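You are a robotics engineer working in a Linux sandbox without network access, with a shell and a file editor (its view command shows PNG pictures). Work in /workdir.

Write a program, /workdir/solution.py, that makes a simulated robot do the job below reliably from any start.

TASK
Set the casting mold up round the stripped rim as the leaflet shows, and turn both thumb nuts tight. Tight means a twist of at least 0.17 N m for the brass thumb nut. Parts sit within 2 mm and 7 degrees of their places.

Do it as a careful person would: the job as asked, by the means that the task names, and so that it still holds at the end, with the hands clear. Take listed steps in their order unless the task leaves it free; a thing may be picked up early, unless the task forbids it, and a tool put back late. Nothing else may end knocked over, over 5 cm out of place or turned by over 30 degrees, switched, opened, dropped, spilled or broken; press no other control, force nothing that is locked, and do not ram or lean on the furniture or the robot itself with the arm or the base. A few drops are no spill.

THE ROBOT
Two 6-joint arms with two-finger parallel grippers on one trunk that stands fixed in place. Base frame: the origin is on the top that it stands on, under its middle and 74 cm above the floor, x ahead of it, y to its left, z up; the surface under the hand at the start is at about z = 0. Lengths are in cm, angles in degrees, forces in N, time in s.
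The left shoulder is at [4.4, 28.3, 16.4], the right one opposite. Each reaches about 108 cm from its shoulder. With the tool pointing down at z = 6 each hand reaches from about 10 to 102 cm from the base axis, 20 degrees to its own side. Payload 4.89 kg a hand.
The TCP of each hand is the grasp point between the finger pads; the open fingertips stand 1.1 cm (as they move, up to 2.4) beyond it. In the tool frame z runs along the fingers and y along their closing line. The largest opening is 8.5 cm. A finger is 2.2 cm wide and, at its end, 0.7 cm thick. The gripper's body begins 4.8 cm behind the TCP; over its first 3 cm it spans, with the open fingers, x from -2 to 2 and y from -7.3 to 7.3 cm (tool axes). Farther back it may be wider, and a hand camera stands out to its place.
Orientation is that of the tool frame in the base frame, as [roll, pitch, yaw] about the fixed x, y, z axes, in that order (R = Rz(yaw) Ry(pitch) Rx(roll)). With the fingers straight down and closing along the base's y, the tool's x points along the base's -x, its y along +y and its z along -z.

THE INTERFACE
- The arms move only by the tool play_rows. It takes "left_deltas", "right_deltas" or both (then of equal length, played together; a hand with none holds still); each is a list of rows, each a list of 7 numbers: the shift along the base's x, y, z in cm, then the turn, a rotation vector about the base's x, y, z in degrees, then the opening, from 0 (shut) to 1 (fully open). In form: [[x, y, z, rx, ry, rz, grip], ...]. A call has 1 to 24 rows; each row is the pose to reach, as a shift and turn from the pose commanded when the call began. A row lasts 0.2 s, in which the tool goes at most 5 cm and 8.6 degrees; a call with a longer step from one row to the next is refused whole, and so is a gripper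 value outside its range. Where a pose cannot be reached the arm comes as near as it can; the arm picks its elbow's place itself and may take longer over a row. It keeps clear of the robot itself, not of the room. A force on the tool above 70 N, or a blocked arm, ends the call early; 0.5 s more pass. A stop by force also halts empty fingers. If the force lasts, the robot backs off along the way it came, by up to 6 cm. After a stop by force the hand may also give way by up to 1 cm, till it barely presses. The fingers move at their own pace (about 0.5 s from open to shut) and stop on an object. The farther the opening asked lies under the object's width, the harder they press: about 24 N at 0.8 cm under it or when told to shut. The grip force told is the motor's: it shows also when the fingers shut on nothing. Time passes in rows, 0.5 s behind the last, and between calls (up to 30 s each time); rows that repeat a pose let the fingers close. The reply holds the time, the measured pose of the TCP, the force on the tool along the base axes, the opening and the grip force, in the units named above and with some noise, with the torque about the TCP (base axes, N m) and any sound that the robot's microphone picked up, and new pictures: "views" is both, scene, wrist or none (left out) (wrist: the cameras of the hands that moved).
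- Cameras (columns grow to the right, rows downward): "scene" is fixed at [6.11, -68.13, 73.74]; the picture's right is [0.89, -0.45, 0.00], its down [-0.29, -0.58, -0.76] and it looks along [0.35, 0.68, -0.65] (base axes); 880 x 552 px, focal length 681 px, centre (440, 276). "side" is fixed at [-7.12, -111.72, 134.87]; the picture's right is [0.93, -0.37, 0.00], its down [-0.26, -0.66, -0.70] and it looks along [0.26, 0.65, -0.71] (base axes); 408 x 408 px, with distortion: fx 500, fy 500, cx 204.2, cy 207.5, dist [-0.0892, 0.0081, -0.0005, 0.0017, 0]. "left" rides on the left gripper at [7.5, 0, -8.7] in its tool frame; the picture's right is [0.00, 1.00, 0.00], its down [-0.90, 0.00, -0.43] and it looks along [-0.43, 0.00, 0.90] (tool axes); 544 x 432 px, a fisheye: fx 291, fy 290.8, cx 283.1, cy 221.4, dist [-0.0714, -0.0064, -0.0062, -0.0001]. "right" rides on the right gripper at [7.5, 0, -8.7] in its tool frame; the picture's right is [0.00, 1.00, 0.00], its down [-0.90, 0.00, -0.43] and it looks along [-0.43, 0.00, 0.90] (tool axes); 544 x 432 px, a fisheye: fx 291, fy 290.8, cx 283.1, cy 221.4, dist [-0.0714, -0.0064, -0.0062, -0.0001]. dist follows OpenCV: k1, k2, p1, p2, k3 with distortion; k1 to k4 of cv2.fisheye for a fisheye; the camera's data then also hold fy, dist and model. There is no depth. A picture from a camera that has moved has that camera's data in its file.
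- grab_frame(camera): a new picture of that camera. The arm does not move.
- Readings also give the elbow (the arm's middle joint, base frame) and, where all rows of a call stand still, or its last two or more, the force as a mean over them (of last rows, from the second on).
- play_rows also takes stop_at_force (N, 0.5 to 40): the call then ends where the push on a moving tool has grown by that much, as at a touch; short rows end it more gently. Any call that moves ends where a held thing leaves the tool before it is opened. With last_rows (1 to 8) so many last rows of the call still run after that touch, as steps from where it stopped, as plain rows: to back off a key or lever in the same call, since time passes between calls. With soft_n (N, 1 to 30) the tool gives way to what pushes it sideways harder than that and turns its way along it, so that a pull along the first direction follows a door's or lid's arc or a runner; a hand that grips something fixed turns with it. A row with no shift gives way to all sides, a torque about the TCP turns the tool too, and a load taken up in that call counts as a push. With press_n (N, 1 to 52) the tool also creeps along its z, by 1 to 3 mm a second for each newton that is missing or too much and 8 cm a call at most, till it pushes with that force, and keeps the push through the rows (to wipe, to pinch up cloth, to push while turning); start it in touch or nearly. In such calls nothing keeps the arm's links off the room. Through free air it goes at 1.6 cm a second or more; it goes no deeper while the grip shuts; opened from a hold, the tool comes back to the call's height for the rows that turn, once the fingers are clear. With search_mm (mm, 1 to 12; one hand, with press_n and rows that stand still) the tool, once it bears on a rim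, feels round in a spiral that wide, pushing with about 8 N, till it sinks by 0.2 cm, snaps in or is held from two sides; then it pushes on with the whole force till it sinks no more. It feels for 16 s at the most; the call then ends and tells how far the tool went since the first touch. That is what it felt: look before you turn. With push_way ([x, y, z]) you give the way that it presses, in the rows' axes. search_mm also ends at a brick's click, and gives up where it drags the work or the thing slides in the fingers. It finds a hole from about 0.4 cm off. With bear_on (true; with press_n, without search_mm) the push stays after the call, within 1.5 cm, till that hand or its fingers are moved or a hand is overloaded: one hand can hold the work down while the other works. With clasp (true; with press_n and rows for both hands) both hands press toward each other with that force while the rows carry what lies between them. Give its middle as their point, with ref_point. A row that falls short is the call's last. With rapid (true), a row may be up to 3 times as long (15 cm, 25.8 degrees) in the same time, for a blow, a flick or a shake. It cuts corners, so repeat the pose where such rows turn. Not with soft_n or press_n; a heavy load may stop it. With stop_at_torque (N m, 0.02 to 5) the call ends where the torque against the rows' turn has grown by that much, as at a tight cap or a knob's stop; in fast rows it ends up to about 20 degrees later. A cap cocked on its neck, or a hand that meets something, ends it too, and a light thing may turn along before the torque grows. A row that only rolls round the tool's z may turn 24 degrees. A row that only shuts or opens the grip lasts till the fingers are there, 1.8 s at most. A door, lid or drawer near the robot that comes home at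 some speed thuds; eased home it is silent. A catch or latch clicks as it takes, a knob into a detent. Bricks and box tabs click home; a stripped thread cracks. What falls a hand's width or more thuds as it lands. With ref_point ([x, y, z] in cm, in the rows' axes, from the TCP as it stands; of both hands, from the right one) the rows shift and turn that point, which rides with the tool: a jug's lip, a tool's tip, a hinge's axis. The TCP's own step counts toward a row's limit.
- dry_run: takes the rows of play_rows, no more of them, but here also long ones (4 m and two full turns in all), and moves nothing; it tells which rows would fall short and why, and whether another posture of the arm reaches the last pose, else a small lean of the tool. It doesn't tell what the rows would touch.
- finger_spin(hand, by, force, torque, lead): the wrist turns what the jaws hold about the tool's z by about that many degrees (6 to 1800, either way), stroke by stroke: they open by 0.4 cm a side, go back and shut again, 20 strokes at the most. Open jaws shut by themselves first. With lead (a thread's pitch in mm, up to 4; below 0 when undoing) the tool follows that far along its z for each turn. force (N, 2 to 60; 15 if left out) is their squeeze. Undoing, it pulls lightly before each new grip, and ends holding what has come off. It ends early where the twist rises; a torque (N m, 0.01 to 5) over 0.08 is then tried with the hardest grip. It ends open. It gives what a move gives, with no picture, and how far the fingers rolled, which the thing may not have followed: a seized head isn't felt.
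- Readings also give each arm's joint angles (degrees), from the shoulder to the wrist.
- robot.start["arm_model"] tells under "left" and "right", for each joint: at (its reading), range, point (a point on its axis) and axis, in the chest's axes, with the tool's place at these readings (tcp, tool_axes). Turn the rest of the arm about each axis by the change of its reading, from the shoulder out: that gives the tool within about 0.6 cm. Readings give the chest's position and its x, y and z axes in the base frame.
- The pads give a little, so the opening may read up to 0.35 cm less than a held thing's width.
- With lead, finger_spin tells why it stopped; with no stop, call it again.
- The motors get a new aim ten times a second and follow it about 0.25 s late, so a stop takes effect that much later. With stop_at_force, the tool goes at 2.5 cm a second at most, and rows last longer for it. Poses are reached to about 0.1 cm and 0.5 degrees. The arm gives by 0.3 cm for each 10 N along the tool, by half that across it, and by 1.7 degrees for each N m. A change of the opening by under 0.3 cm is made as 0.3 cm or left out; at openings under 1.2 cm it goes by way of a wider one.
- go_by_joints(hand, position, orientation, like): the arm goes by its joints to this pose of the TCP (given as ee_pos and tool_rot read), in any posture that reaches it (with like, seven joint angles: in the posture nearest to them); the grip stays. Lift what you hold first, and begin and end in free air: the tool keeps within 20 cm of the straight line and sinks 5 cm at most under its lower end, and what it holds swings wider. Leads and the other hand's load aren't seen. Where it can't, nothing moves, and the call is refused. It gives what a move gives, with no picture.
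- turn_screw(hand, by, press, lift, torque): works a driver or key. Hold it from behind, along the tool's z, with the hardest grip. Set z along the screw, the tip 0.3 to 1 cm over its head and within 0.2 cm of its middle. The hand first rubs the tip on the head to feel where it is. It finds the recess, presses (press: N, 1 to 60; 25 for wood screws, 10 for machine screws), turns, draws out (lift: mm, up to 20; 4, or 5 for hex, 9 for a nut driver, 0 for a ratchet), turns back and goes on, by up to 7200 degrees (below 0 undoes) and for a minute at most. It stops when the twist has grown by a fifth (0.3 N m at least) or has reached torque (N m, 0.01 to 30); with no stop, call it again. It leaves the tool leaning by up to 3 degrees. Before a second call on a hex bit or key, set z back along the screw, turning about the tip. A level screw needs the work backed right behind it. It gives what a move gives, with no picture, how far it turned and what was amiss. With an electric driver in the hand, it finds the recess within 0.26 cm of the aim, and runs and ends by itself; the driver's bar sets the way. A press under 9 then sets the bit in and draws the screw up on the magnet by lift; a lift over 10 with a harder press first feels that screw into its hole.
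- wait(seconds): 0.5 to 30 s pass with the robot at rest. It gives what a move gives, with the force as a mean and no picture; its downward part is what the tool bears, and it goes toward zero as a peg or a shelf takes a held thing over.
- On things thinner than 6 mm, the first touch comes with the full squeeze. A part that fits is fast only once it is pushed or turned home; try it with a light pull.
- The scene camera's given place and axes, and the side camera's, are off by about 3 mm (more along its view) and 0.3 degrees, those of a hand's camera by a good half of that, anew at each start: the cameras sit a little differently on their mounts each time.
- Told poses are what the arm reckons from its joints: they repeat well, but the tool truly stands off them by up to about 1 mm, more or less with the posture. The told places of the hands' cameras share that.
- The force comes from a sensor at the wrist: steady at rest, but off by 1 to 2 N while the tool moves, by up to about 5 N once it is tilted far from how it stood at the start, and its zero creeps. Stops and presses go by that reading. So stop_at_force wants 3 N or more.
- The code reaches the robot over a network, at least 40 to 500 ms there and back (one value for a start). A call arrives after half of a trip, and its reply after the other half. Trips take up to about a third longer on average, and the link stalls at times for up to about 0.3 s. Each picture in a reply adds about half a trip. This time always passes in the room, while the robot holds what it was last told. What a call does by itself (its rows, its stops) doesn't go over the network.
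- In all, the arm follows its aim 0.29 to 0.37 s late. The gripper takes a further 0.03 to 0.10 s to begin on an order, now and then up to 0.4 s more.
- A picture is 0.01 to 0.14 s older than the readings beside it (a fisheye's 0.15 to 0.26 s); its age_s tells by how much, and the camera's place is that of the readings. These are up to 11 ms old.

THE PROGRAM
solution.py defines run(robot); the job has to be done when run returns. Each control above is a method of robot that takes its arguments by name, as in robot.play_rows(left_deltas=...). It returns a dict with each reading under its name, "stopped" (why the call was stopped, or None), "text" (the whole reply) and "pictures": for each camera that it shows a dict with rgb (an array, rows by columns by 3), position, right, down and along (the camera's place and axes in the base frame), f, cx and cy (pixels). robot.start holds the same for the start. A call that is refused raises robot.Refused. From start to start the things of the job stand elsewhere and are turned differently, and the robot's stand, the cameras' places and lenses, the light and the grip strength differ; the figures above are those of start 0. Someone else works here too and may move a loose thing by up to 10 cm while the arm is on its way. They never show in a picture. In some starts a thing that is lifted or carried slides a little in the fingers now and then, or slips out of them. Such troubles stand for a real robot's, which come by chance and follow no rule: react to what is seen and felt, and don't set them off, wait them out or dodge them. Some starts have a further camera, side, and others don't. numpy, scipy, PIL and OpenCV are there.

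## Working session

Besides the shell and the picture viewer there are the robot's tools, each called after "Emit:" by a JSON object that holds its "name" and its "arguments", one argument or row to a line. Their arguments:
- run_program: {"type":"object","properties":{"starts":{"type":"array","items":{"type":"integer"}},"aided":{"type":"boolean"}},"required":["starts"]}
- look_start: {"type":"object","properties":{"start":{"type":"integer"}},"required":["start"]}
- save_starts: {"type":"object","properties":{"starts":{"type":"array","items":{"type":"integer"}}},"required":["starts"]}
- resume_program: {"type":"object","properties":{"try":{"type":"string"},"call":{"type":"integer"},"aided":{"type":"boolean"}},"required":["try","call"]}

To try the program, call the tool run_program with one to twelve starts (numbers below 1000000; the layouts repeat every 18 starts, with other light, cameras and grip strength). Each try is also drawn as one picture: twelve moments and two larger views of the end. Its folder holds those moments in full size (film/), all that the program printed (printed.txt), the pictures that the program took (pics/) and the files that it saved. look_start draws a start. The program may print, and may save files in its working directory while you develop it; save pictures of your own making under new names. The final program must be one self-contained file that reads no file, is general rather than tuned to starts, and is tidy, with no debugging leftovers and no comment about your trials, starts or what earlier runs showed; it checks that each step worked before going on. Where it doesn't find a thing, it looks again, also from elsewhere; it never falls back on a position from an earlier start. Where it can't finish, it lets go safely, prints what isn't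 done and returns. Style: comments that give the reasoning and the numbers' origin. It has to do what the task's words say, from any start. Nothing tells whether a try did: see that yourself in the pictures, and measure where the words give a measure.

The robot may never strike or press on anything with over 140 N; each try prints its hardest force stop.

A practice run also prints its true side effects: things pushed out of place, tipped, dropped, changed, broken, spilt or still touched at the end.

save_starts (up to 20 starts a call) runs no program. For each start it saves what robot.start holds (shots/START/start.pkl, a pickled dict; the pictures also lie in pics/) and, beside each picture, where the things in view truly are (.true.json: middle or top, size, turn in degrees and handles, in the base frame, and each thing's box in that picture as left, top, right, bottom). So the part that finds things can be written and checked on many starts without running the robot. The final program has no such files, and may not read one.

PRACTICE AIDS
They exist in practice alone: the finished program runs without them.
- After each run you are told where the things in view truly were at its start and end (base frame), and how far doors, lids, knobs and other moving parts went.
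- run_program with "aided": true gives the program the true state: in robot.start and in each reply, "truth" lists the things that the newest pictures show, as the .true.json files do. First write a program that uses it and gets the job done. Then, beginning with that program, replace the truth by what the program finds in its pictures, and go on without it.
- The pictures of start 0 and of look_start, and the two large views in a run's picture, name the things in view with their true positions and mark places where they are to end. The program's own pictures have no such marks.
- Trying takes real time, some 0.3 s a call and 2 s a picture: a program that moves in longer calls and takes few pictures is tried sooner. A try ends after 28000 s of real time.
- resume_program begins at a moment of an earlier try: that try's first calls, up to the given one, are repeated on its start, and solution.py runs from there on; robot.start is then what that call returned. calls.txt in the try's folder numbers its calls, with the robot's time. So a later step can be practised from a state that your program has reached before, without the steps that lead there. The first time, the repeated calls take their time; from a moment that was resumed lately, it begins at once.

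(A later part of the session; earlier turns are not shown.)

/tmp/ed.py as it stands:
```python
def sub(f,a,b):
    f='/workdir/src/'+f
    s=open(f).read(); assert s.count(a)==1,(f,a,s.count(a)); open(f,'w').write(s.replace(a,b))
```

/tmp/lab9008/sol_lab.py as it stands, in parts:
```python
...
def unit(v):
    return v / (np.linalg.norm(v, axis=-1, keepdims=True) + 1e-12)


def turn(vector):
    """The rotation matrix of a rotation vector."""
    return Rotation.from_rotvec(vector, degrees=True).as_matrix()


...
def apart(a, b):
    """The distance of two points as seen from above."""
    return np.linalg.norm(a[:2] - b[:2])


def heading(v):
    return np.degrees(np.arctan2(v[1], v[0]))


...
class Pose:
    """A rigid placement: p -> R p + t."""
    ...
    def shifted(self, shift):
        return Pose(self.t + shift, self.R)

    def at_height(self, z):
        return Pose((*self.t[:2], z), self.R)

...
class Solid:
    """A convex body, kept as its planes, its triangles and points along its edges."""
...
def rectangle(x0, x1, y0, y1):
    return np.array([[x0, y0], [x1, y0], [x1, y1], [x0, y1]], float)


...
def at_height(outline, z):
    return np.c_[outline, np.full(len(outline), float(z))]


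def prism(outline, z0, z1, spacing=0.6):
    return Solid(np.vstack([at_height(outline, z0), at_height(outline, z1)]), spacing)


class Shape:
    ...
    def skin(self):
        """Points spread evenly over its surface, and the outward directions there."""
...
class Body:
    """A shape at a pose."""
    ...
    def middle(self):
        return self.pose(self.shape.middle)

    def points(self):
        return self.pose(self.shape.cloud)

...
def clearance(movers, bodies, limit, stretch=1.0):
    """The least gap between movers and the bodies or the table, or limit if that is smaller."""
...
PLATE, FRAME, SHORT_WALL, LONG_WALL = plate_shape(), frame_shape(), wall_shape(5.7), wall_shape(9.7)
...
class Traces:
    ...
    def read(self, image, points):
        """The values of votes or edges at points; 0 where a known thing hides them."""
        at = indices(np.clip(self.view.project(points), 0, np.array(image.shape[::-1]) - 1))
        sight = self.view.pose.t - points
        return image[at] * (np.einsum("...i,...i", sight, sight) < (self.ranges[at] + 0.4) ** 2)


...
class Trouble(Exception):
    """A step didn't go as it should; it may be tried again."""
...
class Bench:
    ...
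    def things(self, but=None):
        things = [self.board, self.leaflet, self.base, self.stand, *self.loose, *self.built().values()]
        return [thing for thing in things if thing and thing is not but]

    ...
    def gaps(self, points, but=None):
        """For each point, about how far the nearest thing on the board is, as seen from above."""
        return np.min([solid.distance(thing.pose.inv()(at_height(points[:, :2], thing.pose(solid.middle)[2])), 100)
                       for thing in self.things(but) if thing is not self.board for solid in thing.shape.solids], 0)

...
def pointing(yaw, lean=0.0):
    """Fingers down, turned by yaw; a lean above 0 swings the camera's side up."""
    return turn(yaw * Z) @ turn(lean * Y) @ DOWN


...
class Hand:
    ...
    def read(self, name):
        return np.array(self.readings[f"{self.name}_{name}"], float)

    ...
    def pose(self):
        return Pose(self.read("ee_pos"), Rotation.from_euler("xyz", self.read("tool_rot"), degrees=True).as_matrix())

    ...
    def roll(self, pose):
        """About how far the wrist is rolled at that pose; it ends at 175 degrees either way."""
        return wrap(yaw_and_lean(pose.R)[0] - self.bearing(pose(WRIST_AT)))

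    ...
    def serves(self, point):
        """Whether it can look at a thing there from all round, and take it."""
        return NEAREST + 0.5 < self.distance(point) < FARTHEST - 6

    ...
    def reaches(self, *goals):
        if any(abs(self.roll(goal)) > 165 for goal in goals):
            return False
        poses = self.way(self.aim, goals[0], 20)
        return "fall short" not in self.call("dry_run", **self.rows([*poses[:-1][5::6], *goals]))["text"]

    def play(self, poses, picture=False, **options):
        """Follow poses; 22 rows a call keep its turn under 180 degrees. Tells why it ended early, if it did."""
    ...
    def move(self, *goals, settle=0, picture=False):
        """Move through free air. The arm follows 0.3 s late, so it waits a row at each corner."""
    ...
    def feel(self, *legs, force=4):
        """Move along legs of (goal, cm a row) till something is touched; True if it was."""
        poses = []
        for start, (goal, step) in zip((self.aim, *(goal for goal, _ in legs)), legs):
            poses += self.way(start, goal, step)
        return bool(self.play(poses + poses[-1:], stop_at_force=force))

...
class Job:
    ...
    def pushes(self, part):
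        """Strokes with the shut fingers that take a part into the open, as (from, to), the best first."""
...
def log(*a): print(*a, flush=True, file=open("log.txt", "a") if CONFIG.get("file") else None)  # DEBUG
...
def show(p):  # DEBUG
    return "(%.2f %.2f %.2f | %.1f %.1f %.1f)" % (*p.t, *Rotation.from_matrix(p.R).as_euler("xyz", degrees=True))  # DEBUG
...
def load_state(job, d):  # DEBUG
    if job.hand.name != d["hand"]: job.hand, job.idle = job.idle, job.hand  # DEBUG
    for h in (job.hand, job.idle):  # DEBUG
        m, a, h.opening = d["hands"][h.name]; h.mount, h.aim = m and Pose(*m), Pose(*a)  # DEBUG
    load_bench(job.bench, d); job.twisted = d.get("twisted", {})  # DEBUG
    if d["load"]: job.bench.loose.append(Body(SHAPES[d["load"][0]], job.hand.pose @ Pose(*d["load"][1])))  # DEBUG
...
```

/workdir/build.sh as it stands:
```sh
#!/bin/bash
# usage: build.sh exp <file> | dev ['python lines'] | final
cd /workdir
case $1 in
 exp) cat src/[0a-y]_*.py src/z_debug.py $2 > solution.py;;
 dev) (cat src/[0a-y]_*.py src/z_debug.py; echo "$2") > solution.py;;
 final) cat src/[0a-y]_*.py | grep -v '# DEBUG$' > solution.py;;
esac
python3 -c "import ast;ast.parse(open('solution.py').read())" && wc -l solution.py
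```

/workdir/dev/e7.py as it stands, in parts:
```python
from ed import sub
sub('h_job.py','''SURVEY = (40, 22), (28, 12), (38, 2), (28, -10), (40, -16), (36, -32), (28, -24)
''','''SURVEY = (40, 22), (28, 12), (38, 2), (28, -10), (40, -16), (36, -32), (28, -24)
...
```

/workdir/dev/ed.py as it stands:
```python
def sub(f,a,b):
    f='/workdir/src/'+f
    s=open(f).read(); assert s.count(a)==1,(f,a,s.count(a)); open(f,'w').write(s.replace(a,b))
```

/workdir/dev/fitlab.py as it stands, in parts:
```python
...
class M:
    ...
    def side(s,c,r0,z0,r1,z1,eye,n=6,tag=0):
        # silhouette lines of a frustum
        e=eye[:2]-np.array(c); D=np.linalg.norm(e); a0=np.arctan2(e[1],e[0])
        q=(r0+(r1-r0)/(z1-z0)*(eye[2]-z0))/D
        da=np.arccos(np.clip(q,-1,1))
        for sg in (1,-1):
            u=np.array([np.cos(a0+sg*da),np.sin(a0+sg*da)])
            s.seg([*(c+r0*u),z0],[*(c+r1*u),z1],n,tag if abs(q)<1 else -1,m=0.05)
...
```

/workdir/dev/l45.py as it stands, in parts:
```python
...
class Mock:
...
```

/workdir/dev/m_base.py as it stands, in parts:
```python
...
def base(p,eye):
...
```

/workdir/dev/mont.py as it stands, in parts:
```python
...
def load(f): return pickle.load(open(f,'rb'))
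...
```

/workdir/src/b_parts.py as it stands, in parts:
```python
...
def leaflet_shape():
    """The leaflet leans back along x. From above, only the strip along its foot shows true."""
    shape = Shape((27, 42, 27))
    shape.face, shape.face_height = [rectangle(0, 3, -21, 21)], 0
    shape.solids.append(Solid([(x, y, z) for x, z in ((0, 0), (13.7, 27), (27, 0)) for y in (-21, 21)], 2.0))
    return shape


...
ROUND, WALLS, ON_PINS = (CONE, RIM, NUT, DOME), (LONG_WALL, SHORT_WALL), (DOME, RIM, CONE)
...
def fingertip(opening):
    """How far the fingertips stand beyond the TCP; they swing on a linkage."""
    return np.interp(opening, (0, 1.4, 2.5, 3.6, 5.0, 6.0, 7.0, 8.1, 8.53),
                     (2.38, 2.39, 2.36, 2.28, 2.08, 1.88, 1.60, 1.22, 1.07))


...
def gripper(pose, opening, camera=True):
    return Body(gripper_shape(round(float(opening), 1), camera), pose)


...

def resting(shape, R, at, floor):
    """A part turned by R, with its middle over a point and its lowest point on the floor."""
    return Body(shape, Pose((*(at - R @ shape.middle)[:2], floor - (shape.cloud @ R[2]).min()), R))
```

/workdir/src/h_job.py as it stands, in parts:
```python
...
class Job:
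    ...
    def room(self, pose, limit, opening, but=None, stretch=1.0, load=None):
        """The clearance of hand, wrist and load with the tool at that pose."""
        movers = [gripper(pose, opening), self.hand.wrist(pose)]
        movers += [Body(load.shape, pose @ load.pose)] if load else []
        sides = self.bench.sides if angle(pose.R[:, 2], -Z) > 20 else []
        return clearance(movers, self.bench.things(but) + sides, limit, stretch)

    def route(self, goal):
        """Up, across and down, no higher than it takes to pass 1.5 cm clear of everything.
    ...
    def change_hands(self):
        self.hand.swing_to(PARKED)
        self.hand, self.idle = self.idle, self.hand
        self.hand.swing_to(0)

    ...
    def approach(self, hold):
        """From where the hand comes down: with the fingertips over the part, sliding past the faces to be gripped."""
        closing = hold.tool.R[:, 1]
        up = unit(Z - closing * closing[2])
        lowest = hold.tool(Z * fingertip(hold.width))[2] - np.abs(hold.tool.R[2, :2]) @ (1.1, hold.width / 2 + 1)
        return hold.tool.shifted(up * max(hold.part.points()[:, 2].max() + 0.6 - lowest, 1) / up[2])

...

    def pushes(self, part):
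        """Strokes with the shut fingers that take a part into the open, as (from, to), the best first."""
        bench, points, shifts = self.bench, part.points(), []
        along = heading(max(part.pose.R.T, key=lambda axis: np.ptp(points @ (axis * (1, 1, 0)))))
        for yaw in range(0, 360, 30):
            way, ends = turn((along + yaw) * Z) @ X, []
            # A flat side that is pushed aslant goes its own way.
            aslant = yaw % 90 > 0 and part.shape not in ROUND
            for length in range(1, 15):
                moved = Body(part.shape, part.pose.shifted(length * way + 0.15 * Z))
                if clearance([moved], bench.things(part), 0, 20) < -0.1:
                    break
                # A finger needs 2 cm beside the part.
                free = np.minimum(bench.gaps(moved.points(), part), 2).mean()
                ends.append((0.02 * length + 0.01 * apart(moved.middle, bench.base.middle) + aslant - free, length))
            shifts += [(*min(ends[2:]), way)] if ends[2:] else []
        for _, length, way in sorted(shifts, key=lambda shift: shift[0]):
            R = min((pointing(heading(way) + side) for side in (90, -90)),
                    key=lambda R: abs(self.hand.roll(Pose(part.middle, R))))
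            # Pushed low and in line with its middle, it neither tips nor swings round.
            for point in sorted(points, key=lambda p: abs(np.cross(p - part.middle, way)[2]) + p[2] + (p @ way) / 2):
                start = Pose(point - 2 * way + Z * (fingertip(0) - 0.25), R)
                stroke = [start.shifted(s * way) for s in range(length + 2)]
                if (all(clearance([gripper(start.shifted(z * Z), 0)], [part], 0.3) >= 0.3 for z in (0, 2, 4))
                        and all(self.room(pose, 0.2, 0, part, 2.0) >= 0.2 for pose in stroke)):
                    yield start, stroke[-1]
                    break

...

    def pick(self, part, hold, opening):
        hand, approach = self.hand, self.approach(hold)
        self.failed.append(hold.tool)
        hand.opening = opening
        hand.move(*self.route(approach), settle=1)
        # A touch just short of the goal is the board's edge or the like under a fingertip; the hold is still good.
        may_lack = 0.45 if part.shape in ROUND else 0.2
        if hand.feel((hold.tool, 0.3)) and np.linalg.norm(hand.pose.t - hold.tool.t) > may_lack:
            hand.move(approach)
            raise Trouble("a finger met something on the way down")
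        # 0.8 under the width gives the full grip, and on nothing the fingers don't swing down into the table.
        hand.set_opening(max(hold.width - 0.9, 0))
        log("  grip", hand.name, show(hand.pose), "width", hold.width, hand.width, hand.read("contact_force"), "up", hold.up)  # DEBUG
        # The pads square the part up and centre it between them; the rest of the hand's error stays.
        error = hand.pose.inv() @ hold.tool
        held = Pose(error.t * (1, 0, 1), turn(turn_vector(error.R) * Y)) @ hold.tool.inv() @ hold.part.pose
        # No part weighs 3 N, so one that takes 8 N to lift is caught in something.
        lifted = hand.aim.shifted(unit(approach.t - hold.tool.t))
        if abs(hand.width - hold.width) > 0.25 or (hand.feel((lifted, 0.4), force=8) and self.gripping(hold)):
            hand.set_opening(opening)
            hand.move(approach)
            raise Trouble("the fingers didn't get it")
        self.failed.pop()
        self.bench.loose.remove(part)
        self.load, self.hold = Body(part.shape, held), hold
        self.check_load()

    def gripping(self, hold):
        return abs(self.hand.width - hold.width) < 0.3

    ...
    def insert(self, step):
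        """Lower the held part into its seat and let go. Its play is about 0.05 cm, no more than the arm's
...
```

```bash
cd /workdir && for s in 54 55 56 57 58 59 60 61; do echo "--- $s"; grep -E "grip .* up \[|left the tool|touched at|INJECTED|nudge|didn't" runs/028_start$s/log.txt | cut -c1-150 | sed -e 's/stopped in row/row/' -e 's/the commanded pose.*//' ; done; grep -B6 "left the tool" runs/028_start54/log.txt runs/028_start60/log.txt | cut -c1-190
```

```text
--- 54
dome: the fingers didn't get it
  INJECTED DROP at (34.25 10.02 15.22 | 179.9 0.1 -127.0)
  grip left (27.89 11.84 2.93 | -179.5 45.0 -136.9) width 5.7 5.69 [-0.1  0.1  1.5] up [0. 0. 1.]
  touched at 0.14 5.69 [-0.8 -2.4  2.2]
  INJECTED DROP at (41.54 -4.06 15.49 | 180.0 -0.3 90.2)
  grip left (37.23 8.61 3.60 | -179.3 7.9 98.4) width 4.4 4.41 [-0.4 -0.2  0.4] up [0. 1. 0.]
  touched at 0.05 4.41 [-0.1  0.   1.1]
  grip left (44.90 14.29 3.25 | 179.9 35.1 98.7) width 4.4 4.41 [-1.1 -1.4  2.1] up [1. 0. 0.]
long wall: the left hand: row 13 (left hand): the held thing left the tool; 
  grip left (46.10 16.54 3.29 | -180.0 35.0 -104.2) width 4.4 4.37 [0.  0.4 6.4] up [1. 0. 0.]
  touched at 0.07 4.37 [-0.7 -3.   2.3]
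  grip left (27.57 5.44 7.14 | -179.8 -49.6 136.2) width 0.5 0.51 [ 0.5 -0.7  5.8] up [0. 0. 1.]
  touched at 0.09 0.47 [-0.9 -0.4 -1.1]
  INJECTED DROP at (39.84 -11.76 12.09 | 179.8 -0.1 90.2)
--- 55
  INJECTED DROP at (38.24 -4.04 12.25 | 180.0 -0.1 90.0)
  grip left (45.56 1.39 5.52 | 139.3 -7.2 163.8) width 1.2 1.2 [1.1 2.8 0.5] up [0. 1. 0.]
plate: the fingers didn't get it
  grip left (46.17 1.08 5.41 | 139.7 0.0 156.5) width 1.2 1.2 [1.5 2.8 0.7] up [0. 1. 0.]
plate: the fingers didn't get it
  grip left (44.47 0.64 6.53 | 138.3 7.9 147.7) width 1.2 1.2 [ 1.2  1.2 -1.9] up [0. 1. 0.]
plate: the fingers didn't get it
  grip left (45.38 0.69 5.81 | 138.3 -7.7 159.2) width 1.2 1.24 [1.4 2.  1.4] up [0. 1. 0.]
plate: the fingers didn't get it
  grip left (45.95 0.47 5.59 | 138.3 0.1 150.8) width 1.2 1.2 [ 0.9  1.1 -1.9] up [0. 1. 0.]
plate: the fingers didn't get it
  grip left (45.70 -0.05 6.04 | 137.3 -0.1 148.9) width 1.2 1.2 [ 1.2  1.7 -1.8] up [0. 1. 0.]
plate: the fingers didn't get it
  grip left (45.25 -0.88 6.62 | 136.9 0.2 144.8) width 1.2 1.2 [ 1.2  1.2 -2.1] up [0. 1. 0.]
  touched at 1.01 1.2 [ 1.1 -0.1  0.2]
  grip left (44.61 13.84 8.01 | -179.9 34.9 144.2) width 1.2 1.2 [ 1.4 -0.6  0. ] up [1. 0. 0.]
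  touched at -0.09 1.2 [ 2.7  1.1 -2. ]
  grip left (45.47 11.22 6.46 | -179.7 -44.9 119.0) width 5.9 5.92 [ 0.3  1.8 -0.1] up [0. 0. 1.]
plate: the left hand: row 18 (left hand): the held thing left the tool; 
  INJECTED DROP at (38.16 -9.48 15.36 | 179.9 -0.4 89.6)
  grip left (28.32 -7.85 2.98 | -179.8 35.1 108.2) width 5.7 5.68 [ 1.3 -1.  -0.3] up [0. 0. 1.]
  touched at 0.01 5.68 [ 0.7  2.2 -0.5]
  INJECTED DROP at (34.04 3.42 13.53 | -179.9 -0.3 89.8)
  grip left (32.94 3.67 5.39 | 179.8 0.2 90.2) width 0.5 0.48 [ 0.3  0.1 -0.1] up [0. 0. 1.]
  touched at -0.00 0.48 [0.8 0.1 0.1]
--- 56
  INJECTED DROP at (38.14 -3.52 13.50 | 180.0 0.3 -90.2)
  grip left (44.60 -6.37 4.19 | 179.9 -2.2 179.7) width 3.5 3.57 [-0.3  0.8  0.1] up [1. 0. 0.]
  touched at -0.08 3.57 [-2.1  1.8  0.9]
  grip left (25.74 5.44 3.32 | -179.6 -45.9 -119.1) width 3.5 3.57 [ 1.3 -0.3  0.5] up [0. 0. 1.]
  touched at 0.03 3.57 [-1.4  1.6  1.4]
  INJECTED DROP at (32.62 13.73 15.26 | -180.0 -0.3 -142.3)
  INJECTED DROP at (38.23 3.06 13.34 | 179.8 -0.4 -90.2)
  grip left (34.31 2.45 9.58 | -179.5 -49.7 -100.5) width 2.4 2.48 [ 2.5 -0.3  1.8] up [1. 0. 0.]
  touched at 0.05 2.48 [-1.4  1.   0.3]
  grip left (25.13 7.79 3.28 | -179.7 34.9 81.2) width 2.4 2.52 [2.7 0.1 0.7] up [0. 0. 1.]
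  touched at 0.04 2.48 [-2.4  0.2  0.2]
--- 57
dome: the fingers didn't get it
  INJECTED DROP at (36.37 -11.43 11.73 | -179.8 -0.4 121.4)
  grip right (29.87 -10.33 3.26 | 179.6 -0.1 145.7) width 2.4 2.32 [-0.8  0.2  0.5] up [-0. -0. -1.]
  touched at 0.03 2.32 [-0.4 -0.1  0.7]
  grip right (25.13 -1.28 3.10 | 179.8 -55.0 98.2) width 2.4 2.39 [-1.   2.   0.8] up [0.98480775 0.         0.17364818]
  touched at 0.26 2.39 [-0.8 -1.8  2.2]
  grip right (26.00 -1.31 3.77 | -179.9 -35.0 128.6) width 2.4 2.32 [-0.2  1.6 -0.1] up [0. 0. 1.]
  touched at 0.03 2.32 [-0.7 -1.9  1.8]
  INJECTED DROP at (41.56 -8.94 15.53 | -180.0 0.3 89.6)
  nudge (36.47 -0.07 4.61 | 180.0 0.0 155.2) (38.15 3.56 4.61 | 180.0 0.0 155.2)
  grip right (36.68 4.60 3.25 | -179.7 34.9 159.0) width 4.4 4.41 [-1.9 -1.2  1.4] up [1. 0. 0.]
long wall: the right hand: row 5 (right hand): the held thing left the tool; 
  grip right (36.45 4.84 3.27 | -179.8 35.2 158.6) width 4.4 4.41 [-1.6 -2.4  1.6] up [1. 0. 0.]
long wall: the right hand: row 3 (right hand): the held thing left the tool; 
  nudge (50.13 10.82 3.70 | -180.0 0.0 179.8) (50.12 6.82 3.70 | -180.0 0.0 179.8)
  nudge (48.98 9.45 3.26 | 180.0 0.0 179.9) (48.97 5.45 3.26 | 180.0 0.0 179.9)
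  nudge (49.00 9.40 3.25 | 180.0 0.0 179.7) (48.98 5.40 3.25 | 180.0 0.0 179.7)
  nudge (48.99 9.17 3.26 | -180.0 0.0 179.6) (48.96 5.17 3.26 | -180.0 0.0 179.6)
  nudge (49.04 8.48 3.24 | 180.0 0.0 179.3) (48.99 4.49 3.24 | 180.0 0.0 179.3)
  nudge (49.07 8.24 3.24 | 180.0 0.0 178.9) (49.00 4.25 3.24 | 180.0 0.0 178.9)
  nudge (49.08 8.04 3.26 | -180.0 0.0 179.0) (49.01 4.04 3.26 | -180.0 0.0 179.0)
  nudge (49.00 7.91 3.25 | 180.0 0.0 179.0) (48.93 3.91 3.25 | 180.0 0.0 179.0)
  nudge (49.01 7.75 3.25 | 180.0 0.0 178.9) (48.94 3.75 3.25 | 180.0 0.0 178.9)
  nudge (48.99 5.16 3.26 | 180.0 0.0 179.0) (48.92 1.16 3.26 | 180.0 0.0 179.0)
--- 58
plate: the left hand: row 3 (left hand): the held thing left the tool; 
  INJECTED DROP at (37.44 1.56 13.47 | 179.9 0.1 -119.1)
  grip left (30.71 1.04 3.49 | -176.8 -10.2 -154.6) width 1.6 1.63 [-0.2  0.4 -0.3] up [ 0.99862953  0.         -0.05233596]
  touched at -0.09 1.59 [ 0.4  0.1 -0.3]
  grip left (23.91 1.95 3.34 | -180.0 38.1 144.8) width 1.4 1.37 [ 0.7 -0.2 -0.4] up [0. 0. 1.]
  touched at 0.25 1.33 [-1.7  0.   0.5]
  INJECTED DROP at (38.26 -9.22 15.41 | 179.9 0.3 91.4)
  grip left (27.07 -12.66 3.03 | 179.8 -45.0 1.8) width 5.7 5.7 [ 0.6 -0.7 -1.6] up [0. 0. 1.]
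  touched at 0.07 5.7 [ 0.  -0.1 -0.8]
  INJECTED DROP at (38.39 -10.69 13.39 | -179.9 -0.0 93.5)
--- 59
  INJECTED DROP at (38.64 -1.93 12.21 | 179.7 0.2 -97.2)
  grip left (30.08 1.78 4.52 | 135.3 34.6 177.3) width 1.2 1.2 [-1.3 -0.6 -1.2] up [1. 0. 0.]
plate: the fingers didn't get it
  grip left (30.37 0.96 5.57 | 134.3 35.4 176.6) width 1.2 1.2 [-0.6 -0.7 -2. ] up [1. 0. 0.]
plate: the fingers didn't get it
  grip left (30.73 0.50 6.21 | 133.8 35.0 176.4) width 1.2 1.2 [-0.3 -0.4 -1.6] up [1. 0. 0.]
plate: the fingers didn't get it
  grip left (29.70 1.19 4.81 | 134.6 34.8 177.5) width 1.2 1.2 [-0.7 -0.8 -2.4] up [1. 0. 0.]
plate: the fingers didn't get it
  grip left (30.38 0.05 6.49 | 133.8 34.5 177.0) width 1.2 1.2 [-0.6 -0.5 -2. ] up [1. 0. 0.]
plate: the fingers didn't get it
  grip left (29.59 0.59 4.90 | 135.0 26.6 -173.8) width 1.2 1.2 [-0.1  0.6 -0.4] up [1. 0. 0.]
plate: the fingers didn't get it
  grip left (31.73 -0.51 7.00 | 133.6 25.5 -170.9) width 1.2 1.2 [-0.2 -1.1 -1.5] up [1. 0. 0.]
  touched at -0.18 1.2 [-0.2 -1.5  4.7]
  grip left (23.90 6.30 6.65 | -180.0 -49.8 -99.2) width 5.9 5.92 [1.2 1.7 6.7] up [0. 0. 1.]
  touched at 0.03 5.92 [-0.5 -0.2 -3.1]
  grip left (15.08 -0.28 2.47 | -179.6 -53.0 112.3) width 1.4 1.36 [-0.2 -1.7  0.1] up [0. 0. 1.]
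  touched at 0.36 1.36 [ 0.6 -0.1  3.9]
  grip right (13.83 21.91 2.97 | 179.7 -40.0 4.0) width 2.4 2.31 [ 0.   0.2 -0.1] up [0. 0. 1.]
  touched at 0.00 2.31 [-0.3  0.3  0.6]
  INJECTED DROP at (34.99 -4.11 13.43 | -179.9 -0.1 90.2)
  INJECTED DROP at (38.44 -11.95 11.88 | -179.8 0.2 89.7)
--- 60
  INJECTED DROP at (36.42 -6.29 13.61 | -179.8 0.2 -83.6)
  grip left (28.79 -8.70 3.27 | 179.7 38.1 115.3) width 1.4 1.37 [-0.3  0.7  0.7] up [0. 0. 1.]
  touched at 0.28 1.37 [-0.5  0.4 -1. ]
  INJECTED DROP at (39.06 -7.41 13.48 | -180.0 0.3 95.3)
  INJECTED DROP at (30.67 9.20 15.13 | 179.9 -0.4 142.6)
  grip left (29.66 15.58 4.24 | 179.4 -13.5 91.6) width 4.4 4.39 [ 0.4 -0.1  0.8] up [0. 1. 0.]
  touched at 0.09 4.39 [ 0.2 -0.5  1. ]
  grip left (24.15 8.03 2.94 | 179.8 -45.1 2.3) width 5.7 5.69 [ 0.2 -1.3  1.2] up [0. 0. 1.]
  touched at 0.09 5.69 [-0.2 -0.8 -0.1]
long wall: the left hand: row 5 (left hand): the held thing left the tool; 
--- 61
  INJECTED DROP at (35.05 8.41 15.47 | -180.0 -0.3 -120.3)
  grip left (29.21 11.86 2.97 | -179.6 45.3 -144.4) width 5.7 5.68 [ 0.4 -1.6  1.6] up [0. 0. 1.]
  touched at 0.12 5.68 [-0.9  0.9  0.3]
  INJECTED DROP at (34.95 -4.08 13.49 | 179.8 -0.4 90.0)
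  nudge (36.40 6.40 4.03 | 180.0 0.0 70.7) (32.62 7.72 4.03 | 180.0 0.0 70.7)
  grip left (32.11 8.78 3.16 | -179.8 35.0 74.7) width 4.4 4.41 [-1.1  0.1 -0.1] up [1. 0. 0.]
  touched at 0.04 4.41 [ 1.1 -1.1  2.8]
  grip left (21.49 9.05 7.25 | 179.5 -49.8 -15.7) width 0.5 0.52 [-1.5 -2.2  1.4] up [0. 0. 1.]
  touched at 0.03 0.49 [ 0.4  0.6 -0.1]
  INJECTED DROP at (33.72 0.76 13.36 | 179.9 -0.2 -136.4)
runs/028_start54/log.txt-  touched at 0.05 4.41 [-0.1  0.   1.1]
runs/028_start54/log.txt-== 7 long wall clock 469.6 view 86 cpu 57
runs/028_start54/log.txt-  find 87 LONG_WALL guesses 2 ['1.42/0.82 t90', '1.38/0.88free t89']
runs/028_start54/log.txt-  part (42.91 12.61 0.86 | 90.0 0.0 98.6) over seat inf
runs/028_start54/log.txt-  grip left (44.90 14.29 3.25 | 179.9 35.1 98.7) width 4.4 4.41 [-1.1 -1.4  2.1] up [1. 0. 0.]
runs/028_start54/log.txt-  put down (42.82 13.67 5.45 | -171.4 -90.0 0.0) tool (45.36 11.64 6.81 | -180.0 -54.9 98.6) picky True
runs/028_start54/log.txt:long wall: the left hand: stopped in row 13 (left hand): the held thing left the tool; the commanded pose is now the measured one
--
runs/028_start60/log.txt-  find 93 LONG_WALL guesses 2 ['1.43/0.96 t1', '1.13/0.64 t4']
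runs/028_start60/log.txt-  part (41.52 -4.06 1.78 | -0.6 -0.1 -89.9) over seat 0.01
runs/028_start60/log.txt-== 8 long wall clock 654.9 view 95 cpu 56
runs/028_start60/log.txt-  find 96 LONG_WALL guesses 16 ['1.22/0.76 t0', '1.22/0.76 t0', '1.19/0.77 t180']
runs/028_start60/log.txt-  part (32.40 22.47 1.00 | 0.0 0.0 -89.9) over seat inf
runs/028_start60/log.txt-  grip left (32.37 22.49 6.57 | 180.0 -0.2 89.8) width 0.5 0.5 [-0.6 -0.3  0.4] up None
runs/028_start60/log.txt:long wall: the left hand: stopped in row 5 (left hand): the held thing left the tool; the commanded pose is now the measured one
```

```bash
cd /workdir && python3 - <<'P'
import glob,re,collections,numpy as np
C=collections.defaultdict(lambda:[0,0,0])
for d in sorted(glob.glob('runs/02[3-8]_start*')):
    import os
    f=d+'/log.txt' if os.path.exists(d+'/log.txt') else d+'/printed.txt'
    name=None; key=None; n=[0,0,0]
    for l in open(f):
        if l.startswith('=='): name=' '.join(l.split()[2:l.split().index('clock')]); key=None
        elif l.startswith('  grip'):
            key=(name,l.split('width ')[1].split()[0],'build' if 'None' in l else 'turn'); C[key][0]+=1; n[0]+=1
        elif key and ('left the tool' in l or 'slipped out' in l): C[key][1]+=1; n[1]+=1
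        elif key and l.startswith('  in hand'):
            v=np.array(l[l.index('[')+1:l.index(']')].split(),float)
            if np.linalg.norm(v)>0.22: C[key][2]+=1; n[2]+=1
    print(d[5:],n,end='; ')
print()
for k in sorted(C): print(k,C[k])
P
cat > dev/l56.py <<'P'
from l45 import *
d=pickle.load(open('/workdir/runs/028_start57/state_140.pkl','rb'))
rob=Mock(); job=rob.job=Job(rob); load_state(job,d); b=job.bench
part=min((p for p in b.loose if p.shape is LONG_WALL),key=lambda p:-p.middle[0])
print(show(part.pose),part.middle,show(b.leaflet.pose),clearance([part],[b.leaflet],1))
for s,e in job.pushes(part): print(show(s),show(e))
for L in range(-14,15,2):
    moved=Body(part.shape,part.pose.shifted(L*part.pose.R[:,0]+0.15*Z)); print(L,round(clearance([moved],b.things(part),0,20),2),round(np.minimum(b.gaps(moved.points(),part),2).mean(),2))
P
cd dev && python3 l56.py
```

```text
023_start45 [22, 0, 0]; 023_start46 [14, 0, 1]; 023_start49 [15, 0, 0]; 023_start50 [22, 2, 4]; 024_start0 [0, 0, 0]; 024_start12 [0, 0, 0]; 024_start26 [0, 0, 0]; 024_start29 [0, 0, 0]; 024_start31 [0, 0, 0]; 024_start32 [0, 0, 0]; 024_start34 [0, 0, 0]; 024_start35 [0, 0, 0]; 024_start37 [0, 0, 0]; 024_start46 [0, 0, 0]; 024_start49 [0, 0, 0]; 024_start50 [0, 0, 0]; 025_start46 [0, 0, 0]; 026_start45 [19, 1, 0]; 026_start46 [8, 0, 0]; 026_start52 [15, 0, 1]; 026_start53 [17, 1, 0]; 027_start100 [12, 0, 1]; 027_start101 [12, 0, 0]; 027_start102 [12, 0, 1]; 027_start103 [12, 0, 1]; 027_start104 [12, 0, 2]; 027_start105 [19, 2, 1]; 027_start106 [12, 0, 2]; 027_start107 [12, 0, 2]; 028_start54 [21, 1, 2]; 028_start55 [26, 1, 1]; 028_start56 [19, 0, 0]; 028_start57 [15, 2, 1]; 028_start58 [19, 1, 1]; 028_start59 [25, 0, 1]; 028_start60 [19, 1, 1]; 028_start61 [18, 0, 2]; 
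('cone', '2.4', 'build') [27, 0, 2]
('cone', '2.4', 'turn') [8, 0, 0]
('dome', '1.4', 'build') [56, 0, 4]
('dome', '1.4', 'turn') [4, 0, 0]
('dome', '1.6', 'turn') [1, 0, 0]
('frame', '8.2', 'build') [24, 1, 0]
('long wall', '0.5', 'build') [52, 3, 17]
('long wall', '0.5', 'turn') [5, 0, 0]
('long wall', '4.4', 'turn') [27, 3, 0]
('nut', '2.4', 'build') [47, 1, 1]
('nut', '2.4', 'turn') [2, 0, 0]
('plate', '1.2', 'turn') [15, 0, 0]
('plate', '5.9', 'build') [32, 2, 0]
('plate', '5.9', 'turn') [4, 1, 0]
('rim', '3.5', 'build') [28, 1, 0]
('rim', '3.5', 'turn') [4, 0, 0]
('short wall', '4.4', 'turn') [1, 0, 0]
('short wall', '5.7', 'build') [55, 0, 1]
('short wall', '5.7', 'turn') [5, 0, 0]
(46.82 0.78 0.88 | 90.0 0.0 89.7) [49.02089854  0.77005846  0.87390217] (51.20 -9.40 0.60 | 0.0 0.0 0.0) -0.021639915542636556
(49.06 7.62 3.25 | 180.0 0.0 179.7) (49.04 3.62 3.25 | 180.0 0.0 179.7)
(48.98 -6.08 3.25 | -180.0 0.0 179.7) (49.00 -2.08 3.25 | -180.0 0.0 179.7)
(49.51 7.35 3.25 | 180.0 0.0 149.7) (47.49 3.90 3.25 | 180.0 0.0 149.7)
(49.43 -5.81 3.26 | -180.0 0.0 -150.3) (47.45 -2.34 3.26 | -180.0 0.0 -150.3)
-14 0 2.0
-12 0 2.0
-10 0 2.0
-8 0 2.0
-6 0 2.0
-4 0 2.0
-2 0 2.0
0 0 2.0
2 0 2.0
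4 0 2.0
6 0 2.0
8 0 2.0
10 0 2.0
12 0 2.0
14 0 2.0
```

```bash
cd /workdir && python3 - <<'P'
import glob,re,collections,numpy as np,os
out=collections.defaultdict(list)
for d in sorted(glob.glob('runs/01[89]_start*')+glob.glob('runs/02[0-8]_start*')):
    f=d+'/log.txt' if os.path.exists(d+'/log.txt') else d+'/printed.txt'
    name=None; key=None; n=0
    for l in open(f):
        if l.startswith('=='): name=' '.join(l.split()[2:l.split().index('clock')]); step=l.split()[1]; key=None
        elif l.startswith('  grip'): key=1; n+=1
        elif key and ('left the tool' in l or 'slipped out' in l): out[d[5:]].append(f'#{n} {name}{step} OUT')
        elif key and l.startswith('  in hand'):
            v=np.array(l[l.index('[')+1:l.index(']')].split(),float)
            if np.linalg.norm(v)>0.18: out[d[5:]].append(f'#{n} {name}{step} {v}')
    if n>3: print(d[5:],n,'; '.join(out[d[5:]]))
P
```

```text
018_start0 17 #1 plate0 OUT; #4 dome2 [-0.04 -0.06  0.23]
018_start15 20 #1 plate0 OUT
018_start5 17 #1 plate0 [-0.06  0.02  0.52]; #10 short wall5 OUT; #11 short wall5 [-0.11  0.    0.76]; #12 short wall6 [-0.1  -0.04  0.71]; #13 long wall7 [-0.   -0.01  0.9 ]; #14 long wall8 [-0.04 -0.04  1.07]
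018_start6 14 
019_start0 12 #7 short wall6 [-0.01  0.03  0.35]
019_start12 13 #10 long wall8 [ 0.   -0.04  0.22]
019_start15 19 #1 plate0 OUT; #2 plate0 OUT; #14 long wall7 [-0.02  0.02  0.93]; #15 long wall8 [-0.09 -0.01  0.3 ]; #18 nut11 OUT
019_start6 13 #8 short wall6 [-0.1   0.03  0.51]; #9 long wall7 [-0.02  0.02  0.18]; #10 long wall8 [-0.01  0.08  1.03]
020_start1 22 #15 long wall7 [-0.09  0.04  0.33]
020_start2 27 #3 dome1 [0.02 0.   0.3 ]; #23 long wall8 [ 0.01 -0.01  0.34]
020_start4 19 #15 long wall8 [-0.01 -0.03  0.34]
021_start26 19 #15 long wall7 [-0.07  0.07  0.3 ]
021_start28 11 #9 long wall7 [0.04 0.01 0.44]
021_start29 14 #9 long wall7 [-0.03 -0.04  0.21]; #10 long wall8 [-0.01 -0.03  0.47]
023_start45 22 
023_start46 14 #10 long wall8 [-0.01  0.03  0.37]
023_start49 15 
023_start50 22 #1 plate0 OUT; #4 dome1 [-0.04  0.03  0.23]; #13 short wall6 [-0.12 -0.04  0.56]; #14 long wall7 [ 0.06 -0.01  0.4 ]; #15 long wall8 OUT; #19 long wall8 [ 0.06 -0.03  1.14]
026_start45 19 #16 frame9 OUT
026_start46 8 
026_start52 15 #9 long wall7 [-0.11  0.04  0.55]
026_start53 17 #12 long wall8 OUT
027_start100 12 #8 long wall7 [-0.07  0.06  0.27]
027_start101 12 #11 nut10 [0.04 0.03 0.18]
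027_start102 12 #2 dome1 [ 0.02 -0.01  0.75]
027_start103 12 #9 long wall8 [-0.02 -0.02  0.61]
027_start104 12 #2 dome1 [-0.03 -0.01  0.22]; #8 long wall7 [-0.04  0.02  0.32]
027_start105 19 #4 rim3 OUT; #14 long wall8 [-0.02  0.07  0.21]; #16 nut10 OUT
027_start106 12 #8 long wall7 [-0.05 -0.01  0.58]; #9 long wall8 [-0.03 -0.03  0.74]
027_start107 12 #8 long wall7 [-0.09  0.07  0.28]; #9 long wall8 [-0.05  0.06  0.3 ]
028_start54 21 #6 cone4 [-0.03 -0.01  0.98]; #13 long wall7 OUT; #17 long wall8 [-0.03  0.06  0.33]; #20 nut10 [0.03 0.04 0.2 ]
028_start55 26 #10 plate0 OUT; #15 cone4 [0.06 0.04 1.2 ]
028_start56 19 
028_start57 15 #4 dome2 [-0.02 -0.    0.54]; #14 long wall7 OUT; #15 long wall7 OUT
028_start58 19 #1 plate0 OUT; #17 nut10 [-0.    0.04  0.22]
028_start59 25 #21 long wall8 [-0.1   0.01  0.68]
028_start60 19 #15 long wall8 OUT; #16 long wall8 [-0.01  0.01  0.48]
028_start61 18 #10 long wall7 [ 0.06 -0.02  0.85]; #14 long wall8 [ 0.   -0.01  0.34]
```

```bash
cd /workdir && cp -r src dev/src_bak_0700 && python3 - <<'P'
import sys; sys.path.insert(0,'dev')
from ed import sub
sub('b_parts.py','''    shape.solids.append(Solid([(x, y, z) for x, z in ((0, 0), (13.7, 27), (27, 0)) for y in (-21, 21)], 2.0))
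''','''    shape.solids += [Solid([(x, y, z) for x, z in ((0, 0), (13.7, 27), (27, 0)) for y in (-21, 21)], 2.0),
                     prism(rectangle(0, 27, -21, 21), -0.2, 0, 10.0)]
''')
sub('h_job.py','''        lifted = hand.aim.shifted(unit(approach.t - hold.tool.t))
        if abs(hand.width - hold.width) > 0.25 or (hand.feel((lifted, 0.4), force=8) and self.gripping(hold)):
''','''        if abs(hand.width - hold.width) > 0.25 or (hand.feel((hand.aim.shifted(Z), 0.4), force=8)
                                                   and self.gripping(hold)):
''')
s=open('src/h_job.py').read()
a=s.index('    def pushes(self, part):'); b=s.index('    def pick(self, part, hold, opening):')
new='''    def ways_out(self, part):
        """Shifts that would take a part into the open, as (length, direction), the best first."""
        bench, points, shifts = self.bench, part.points(), []
        along = heading(max(part.pose.R.T, key=lambda axis: np.ptp(points @ (axis * (1, 1, 0)))))
        for yaw in range(0, 360, 30):
            way, ends = turn((along + yaw) * Z) @ X, []
            # A flat side that is pushed aslant goes its own way.
            aslant = yaw % 90 > 0 and part.shape not in ROUND and not lies_flat(part)
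            for length in range(1, 15):
                moved = Body(part.shape, part.pose.shifted(length * way + 0.15 * Z))
                if clearance([moved], bench.things(part), 0, 20) < -0.1:
                    break
                # A finger needs 2 cm beside the part.
                free = np.minimum(bench.gaps(moved.points(), part), 2).mean()
                ends.append((0.02 * length + 0.01 * apart(moved.middle, bench.base.middle) + aslant - free, length))
            shifts += [(*min(ends[2:]), way)] if ends[2:] else []
        return [rest for _, *rest in sorted(shifts, key=lambda shift: shift[0])]

    def tips_for(self, part, way, R):
        """Where the shut fingers may begin to move a part that way."""
        if lies_flat(part):
            # It is drawn along under the fingertips, which needs no room behind it.
            top = part.pose(part.shape.skin[0][part.shape.skin[1] @ part.pose.R[2] > 0.9])
            yield Pose(min(top, key=lambda p: apart(p, part.middle)) + Z * (fingertip(0) - 0.3), R)
            return
        # Pushed low and in line with its middle, it neither tips nor swings round.
        for point in sorted(part.points(), key=lambda p: abs(np.cross(p - part.middle, way)[2]) + p[2] + (p @ way) / 2):
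            start = Pose(point - 2 * way + Z * (fingertip(0) - 0.25), R)
            if all(clearance([gripper(start.shifted(z * Z), 0)], [part], 0.3) >= 0.3 for z in (0, 2, 4)):
                yield start

    def pushes(self, part):
        """Strokes with room for the hand that take a part into the open, as (from, to), the best first."""
        for length, way in self.ways_out(part):
            sides = (90, -90, 0, 180) if lies_flat(part) else (90, -90)
            turns = sorted((pointing(heading(way) + side) for side in sides),
                           key=lambda R: abs(self.hand.roll(Pose(part.middle, R))))
            for start in (start for R in turns[:-1] for start in self.tips_for(part, way, R)):
                stroke = [start.shifted(s * way) for s in range(length + 2)]
                if all(self.room(pose, 0.2, 0, part, 2.0) >= 0.2 for pose in stroke):
                    yield start, stroke[-1]
                    break

    def nudge(self, part):
        """Push a part that can't be taken to where it can; one that leans on something then falls flat."""
        hand = self.hand
        for start, end in self.pushes(part):
            over = start.at_height(part.points()[:, 2].max() + 1 + fingertip(0))
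            if hand.reaches(over, start, end):
                log("  nudge", show(start), show(end), lies_flat(part))  # DEBUG
                hand.opening = 0
                hand.move(*self.route(over), settle=2)
                touched = hand.feel((start, 0.15))
                if lies_flat(part):
                    hand.play(hand.way(hand.aim, end.at_height(hand.aim.t[2]), 0.7), press_n=5)
                elif not touched:
                    hand.feel((end, 0.3))
                part.pose = part.pose.shifted((hand.aim.t - start.t) * (1, 1, 0))
                back = hand.aim.shifted(0.5 * unit(start.t - end.t))
                return hand.move(back, back.at_height(over.t[2]))
        if self.idle.serves(part.middle):
            self.change_hands()
        raise Trouble("the hand can't get at it")

'''
open('src/h_job.py','w').write(s[:a]+new+s[b:])
sub('b_parts.py','''def resting(shape, R, at, floor):''','''def lies_flat(part):
    """Whether a plate, wall or frame lies on its broad side."""
    return part.shape not in ROUND and abs(part.pose.R[2, np.argmin(part.shape.size)]) > 0.99


def resting(shape, R, at, floor):''')
P
cd dev && python3 l56.py; grep -n "" ../runs/028_start57/calls.txt | sed -n '560,575p' | cut -c1-150; grep -c "" ../runs/028_start57/calls.txt; head -5 ../runs/028_start57/calls.txt | cut -c1-200; python3 -c "
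import pickle; d=pickle.load(open('../runs/028_start57/state_131.pkl','rb')); print(d['calls'], d['view']);d=pickle.load(open('../runs/028_start55/state_015.pkl','rb')); print(d['calls'], d['view'])"
```

```text
(46.82 0.78 0.88 | 90.0 0.0 89.7) [49.02089854  0.77005846  0.87390217] (51.20 -9.40 0.60 | 0.0 0.0 0.0) -0.021639915542636556
(49.35 0.30 3.20 | -180.0 0.0 -150.3) (46.87 4.64 3.20 | -180.0 0.0 -150.3)
(49.35 0.30 3.20 | 180.0 0.0 149.7) (46.83 -4.02 3.20 | 180.0 0.0 149.7)
(49.35 0.30 3.20 | 180.0 0.0 149.7) (45.90 2.32 3.20 | 180.0 0.0 149.7)
(49.35 0.30 3.20 | -180.0 0.0 -150.3) (45.87 -1.68 3.20 | -180.0 0.0 -150.3)
(49.35 0.30 3.20 | 180.0 0.0 179.7) (45.35 0.32 3.20 | 180.0 0.0 179.7)
(49.35 0.30 3.20 | -180.0 0.0 179.7) (49.44 15.30 3.20 | -180.0 0.0 179.7)
(49.35 0.30 3.20 | 180.0 0.0 179.7) (49.33 -3.70 3.20 | 180.0 0.0 179.7)
-14 0 1.28
-12 0 1.27
-10 0 1.27
-8 0 1.26
-6 0 1.26
-4 0 1.25
-2 0 1.25
0 0 1.24
2 0 1.24
4 0 1.23
6 0 1.23
8 0 1.35
10 0 1.49
12 0 1.62
14 0 1.74
558
1 5.3 s play_rows
2 9.6 s play_rows
3 10.7 s play_rows
4 11.1 s dry_run
5 13.9 s play_rows
267 131
24 15
```

```bash
cd /workdir && python3 - <<'P'
import sys; sys.path.insert(0,'dev')
from ed import sub
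sub('h_job.py','for R in turns[:-1] for start','for R in turns for start')
P
grep -E " 955\.[0-9] s| 98\.0 s" runs/028_start57/calls.txt runs/028_start55/calls.txt; grep -E " 104\.1 s" runs/028_start59/calls.txt
./build.sh dev 'CONFIG.update(state="/workdir/runs/028_start57/state_131.pkl",last=8,limit=3000)'
```

```text
runs/028_start57/calls.txt:449 955.6 s play_rows
runs/028_start55/calls.txt:40 98.0 s play_rows
40 104.1 s play_rows
2074 solution.py
```

Emit:
{"name": "resume_program", "arguments": {
  "try": "028_start57",
  "call": 449,
  "aided": true
}}

```text
start 57: the program ran to its end; ended at 1746 s after 255 calls; force stops 0; side effects: none; picture: runs/029_start57/film.png
truly, at the start (base frame, cm): green pattern plate middle [44.3, 9.5, 1.5], turned -90.0 degrees; stripped master rim middle [16.9, 17.9, 1.3], turned -137.0 degrees; red pouring cone middle [27.2, -8.4, 2.2], turned -134.0 degrees; yellow register dome middle [35.5, 7.5, 1.4], turned 52.0 degrees; yellow register dome middle [16.0, 0.3, 0.8], turned -99.0 degrees; long mold wall middle [32.0, 17.5, 3.2], turned -90.0 degrees; short mold wall middle [25.2, 17.5, 3.2], turned -90.0 degrees; long mold wall middle [35.4, 17.5, 3.2], turned -90.0 degrees; short mold wall middle [28.6, 17.5, 3.2], turned -90.0 degrees; black clamp frame middle [33.0, -34.6, 1.0], turned -61.0 degrees; brass thumb nut middle [20.6, -9.0, 1.3], turned -157.0 degrees; brass thumb nut middle [27.1, -22.9, 1.3], turned -3.0 degrees; casting mold leaflet middle [60.9, -9.0, 13.9], turned -90.0 degrees; blue project board middle [44.8, -9.0, 0.3], turned -90.0 degrees; mold base middle [38.3, -9.0, 4.4], turned -90.0 degrees; shipping label middle [25.5, -53.0, 7.5], turned -90.0 degrees
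truly, at the end (base frame, cm): green pattern plate middle [38.4, -9.0, 2.7], turned -90.0 degrees; stripped master rim middle [38.4, -8.7, 3.9], turned 125.0 degrees; red pouring cone middle [38.4, -12.2, 4.6], turned -74.0 degrees; yellow register dome middle [40.2, -5.9, 3.8], turned -170.0 degrees; yellow register dome middle [36.6, -5.8, 3.8], turned -165.0 degrees; long mold wall middle [32.0, 17.5, 3.2], turned -90.0 degrees; short mold wall middle [38.3, -14.3, 4.0], turned 0.0 degrees; long mold wall middle [49.7, 2.9, 0.9], turned 89.0 degrees; short mold wall middle [38.3, -3.7, 4.0], turned 0.0 degrees; black clamp frame middle [33.0, -34.6, 1.0], turned -61.0 degrees; brass thumb nut middle [20.6, -9.0, 1.3], turned -157.0 degrees; brass thumb nut middle [27.1, -22.9, 1.3], turned -3.0 degrees; teal club t-shirt middle [30.3, 43.8, 4.0], its own corners (two of the hem, then the upper outer ends) [[16.9, 48.5, 0.2], [30.5, 45.9, 0.1], [21.9, 36.4, 0.3], [23.5, 52.0, 0.1]], the middle of its top edge [44.4, 43.2, 0.9], 13% lying open; shipping label middle [25.5, -53.0, 7.5], turned -90.0 degrees; label feeder middle [28.1, -53.0, 3.8], turned -90.0 degrees; casting mold leaflet middle [61.2, -9.0, 13.9], turned -91.0 degrees
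truly, parts that move: brown carton back top flap turns from 90 (shut) to 0 (open) degrees: 0 at the start, 0 to 0 on the way, 0 at the end; brown carton back wall turns from 90 (shut) to 0 (open) degrees: 178 at the start, 178 to 178 on the way, 178 at the end; brown carton front top flap turns from 90 (shut) to 0 (open) degrees: 0 at the start, 0 to 0 on the way, 0 at the end; brown carton left top flap turns from 90 (shut) to 0 (open) degrees: 0 at the start, 0 to 0 on the way, 0 at the end
long wall: the hand can't get at it
long wall: the hand can't get at it
long wall: the hand can't get at it
Not done: long wall, long wall, frame, nut, nut
```

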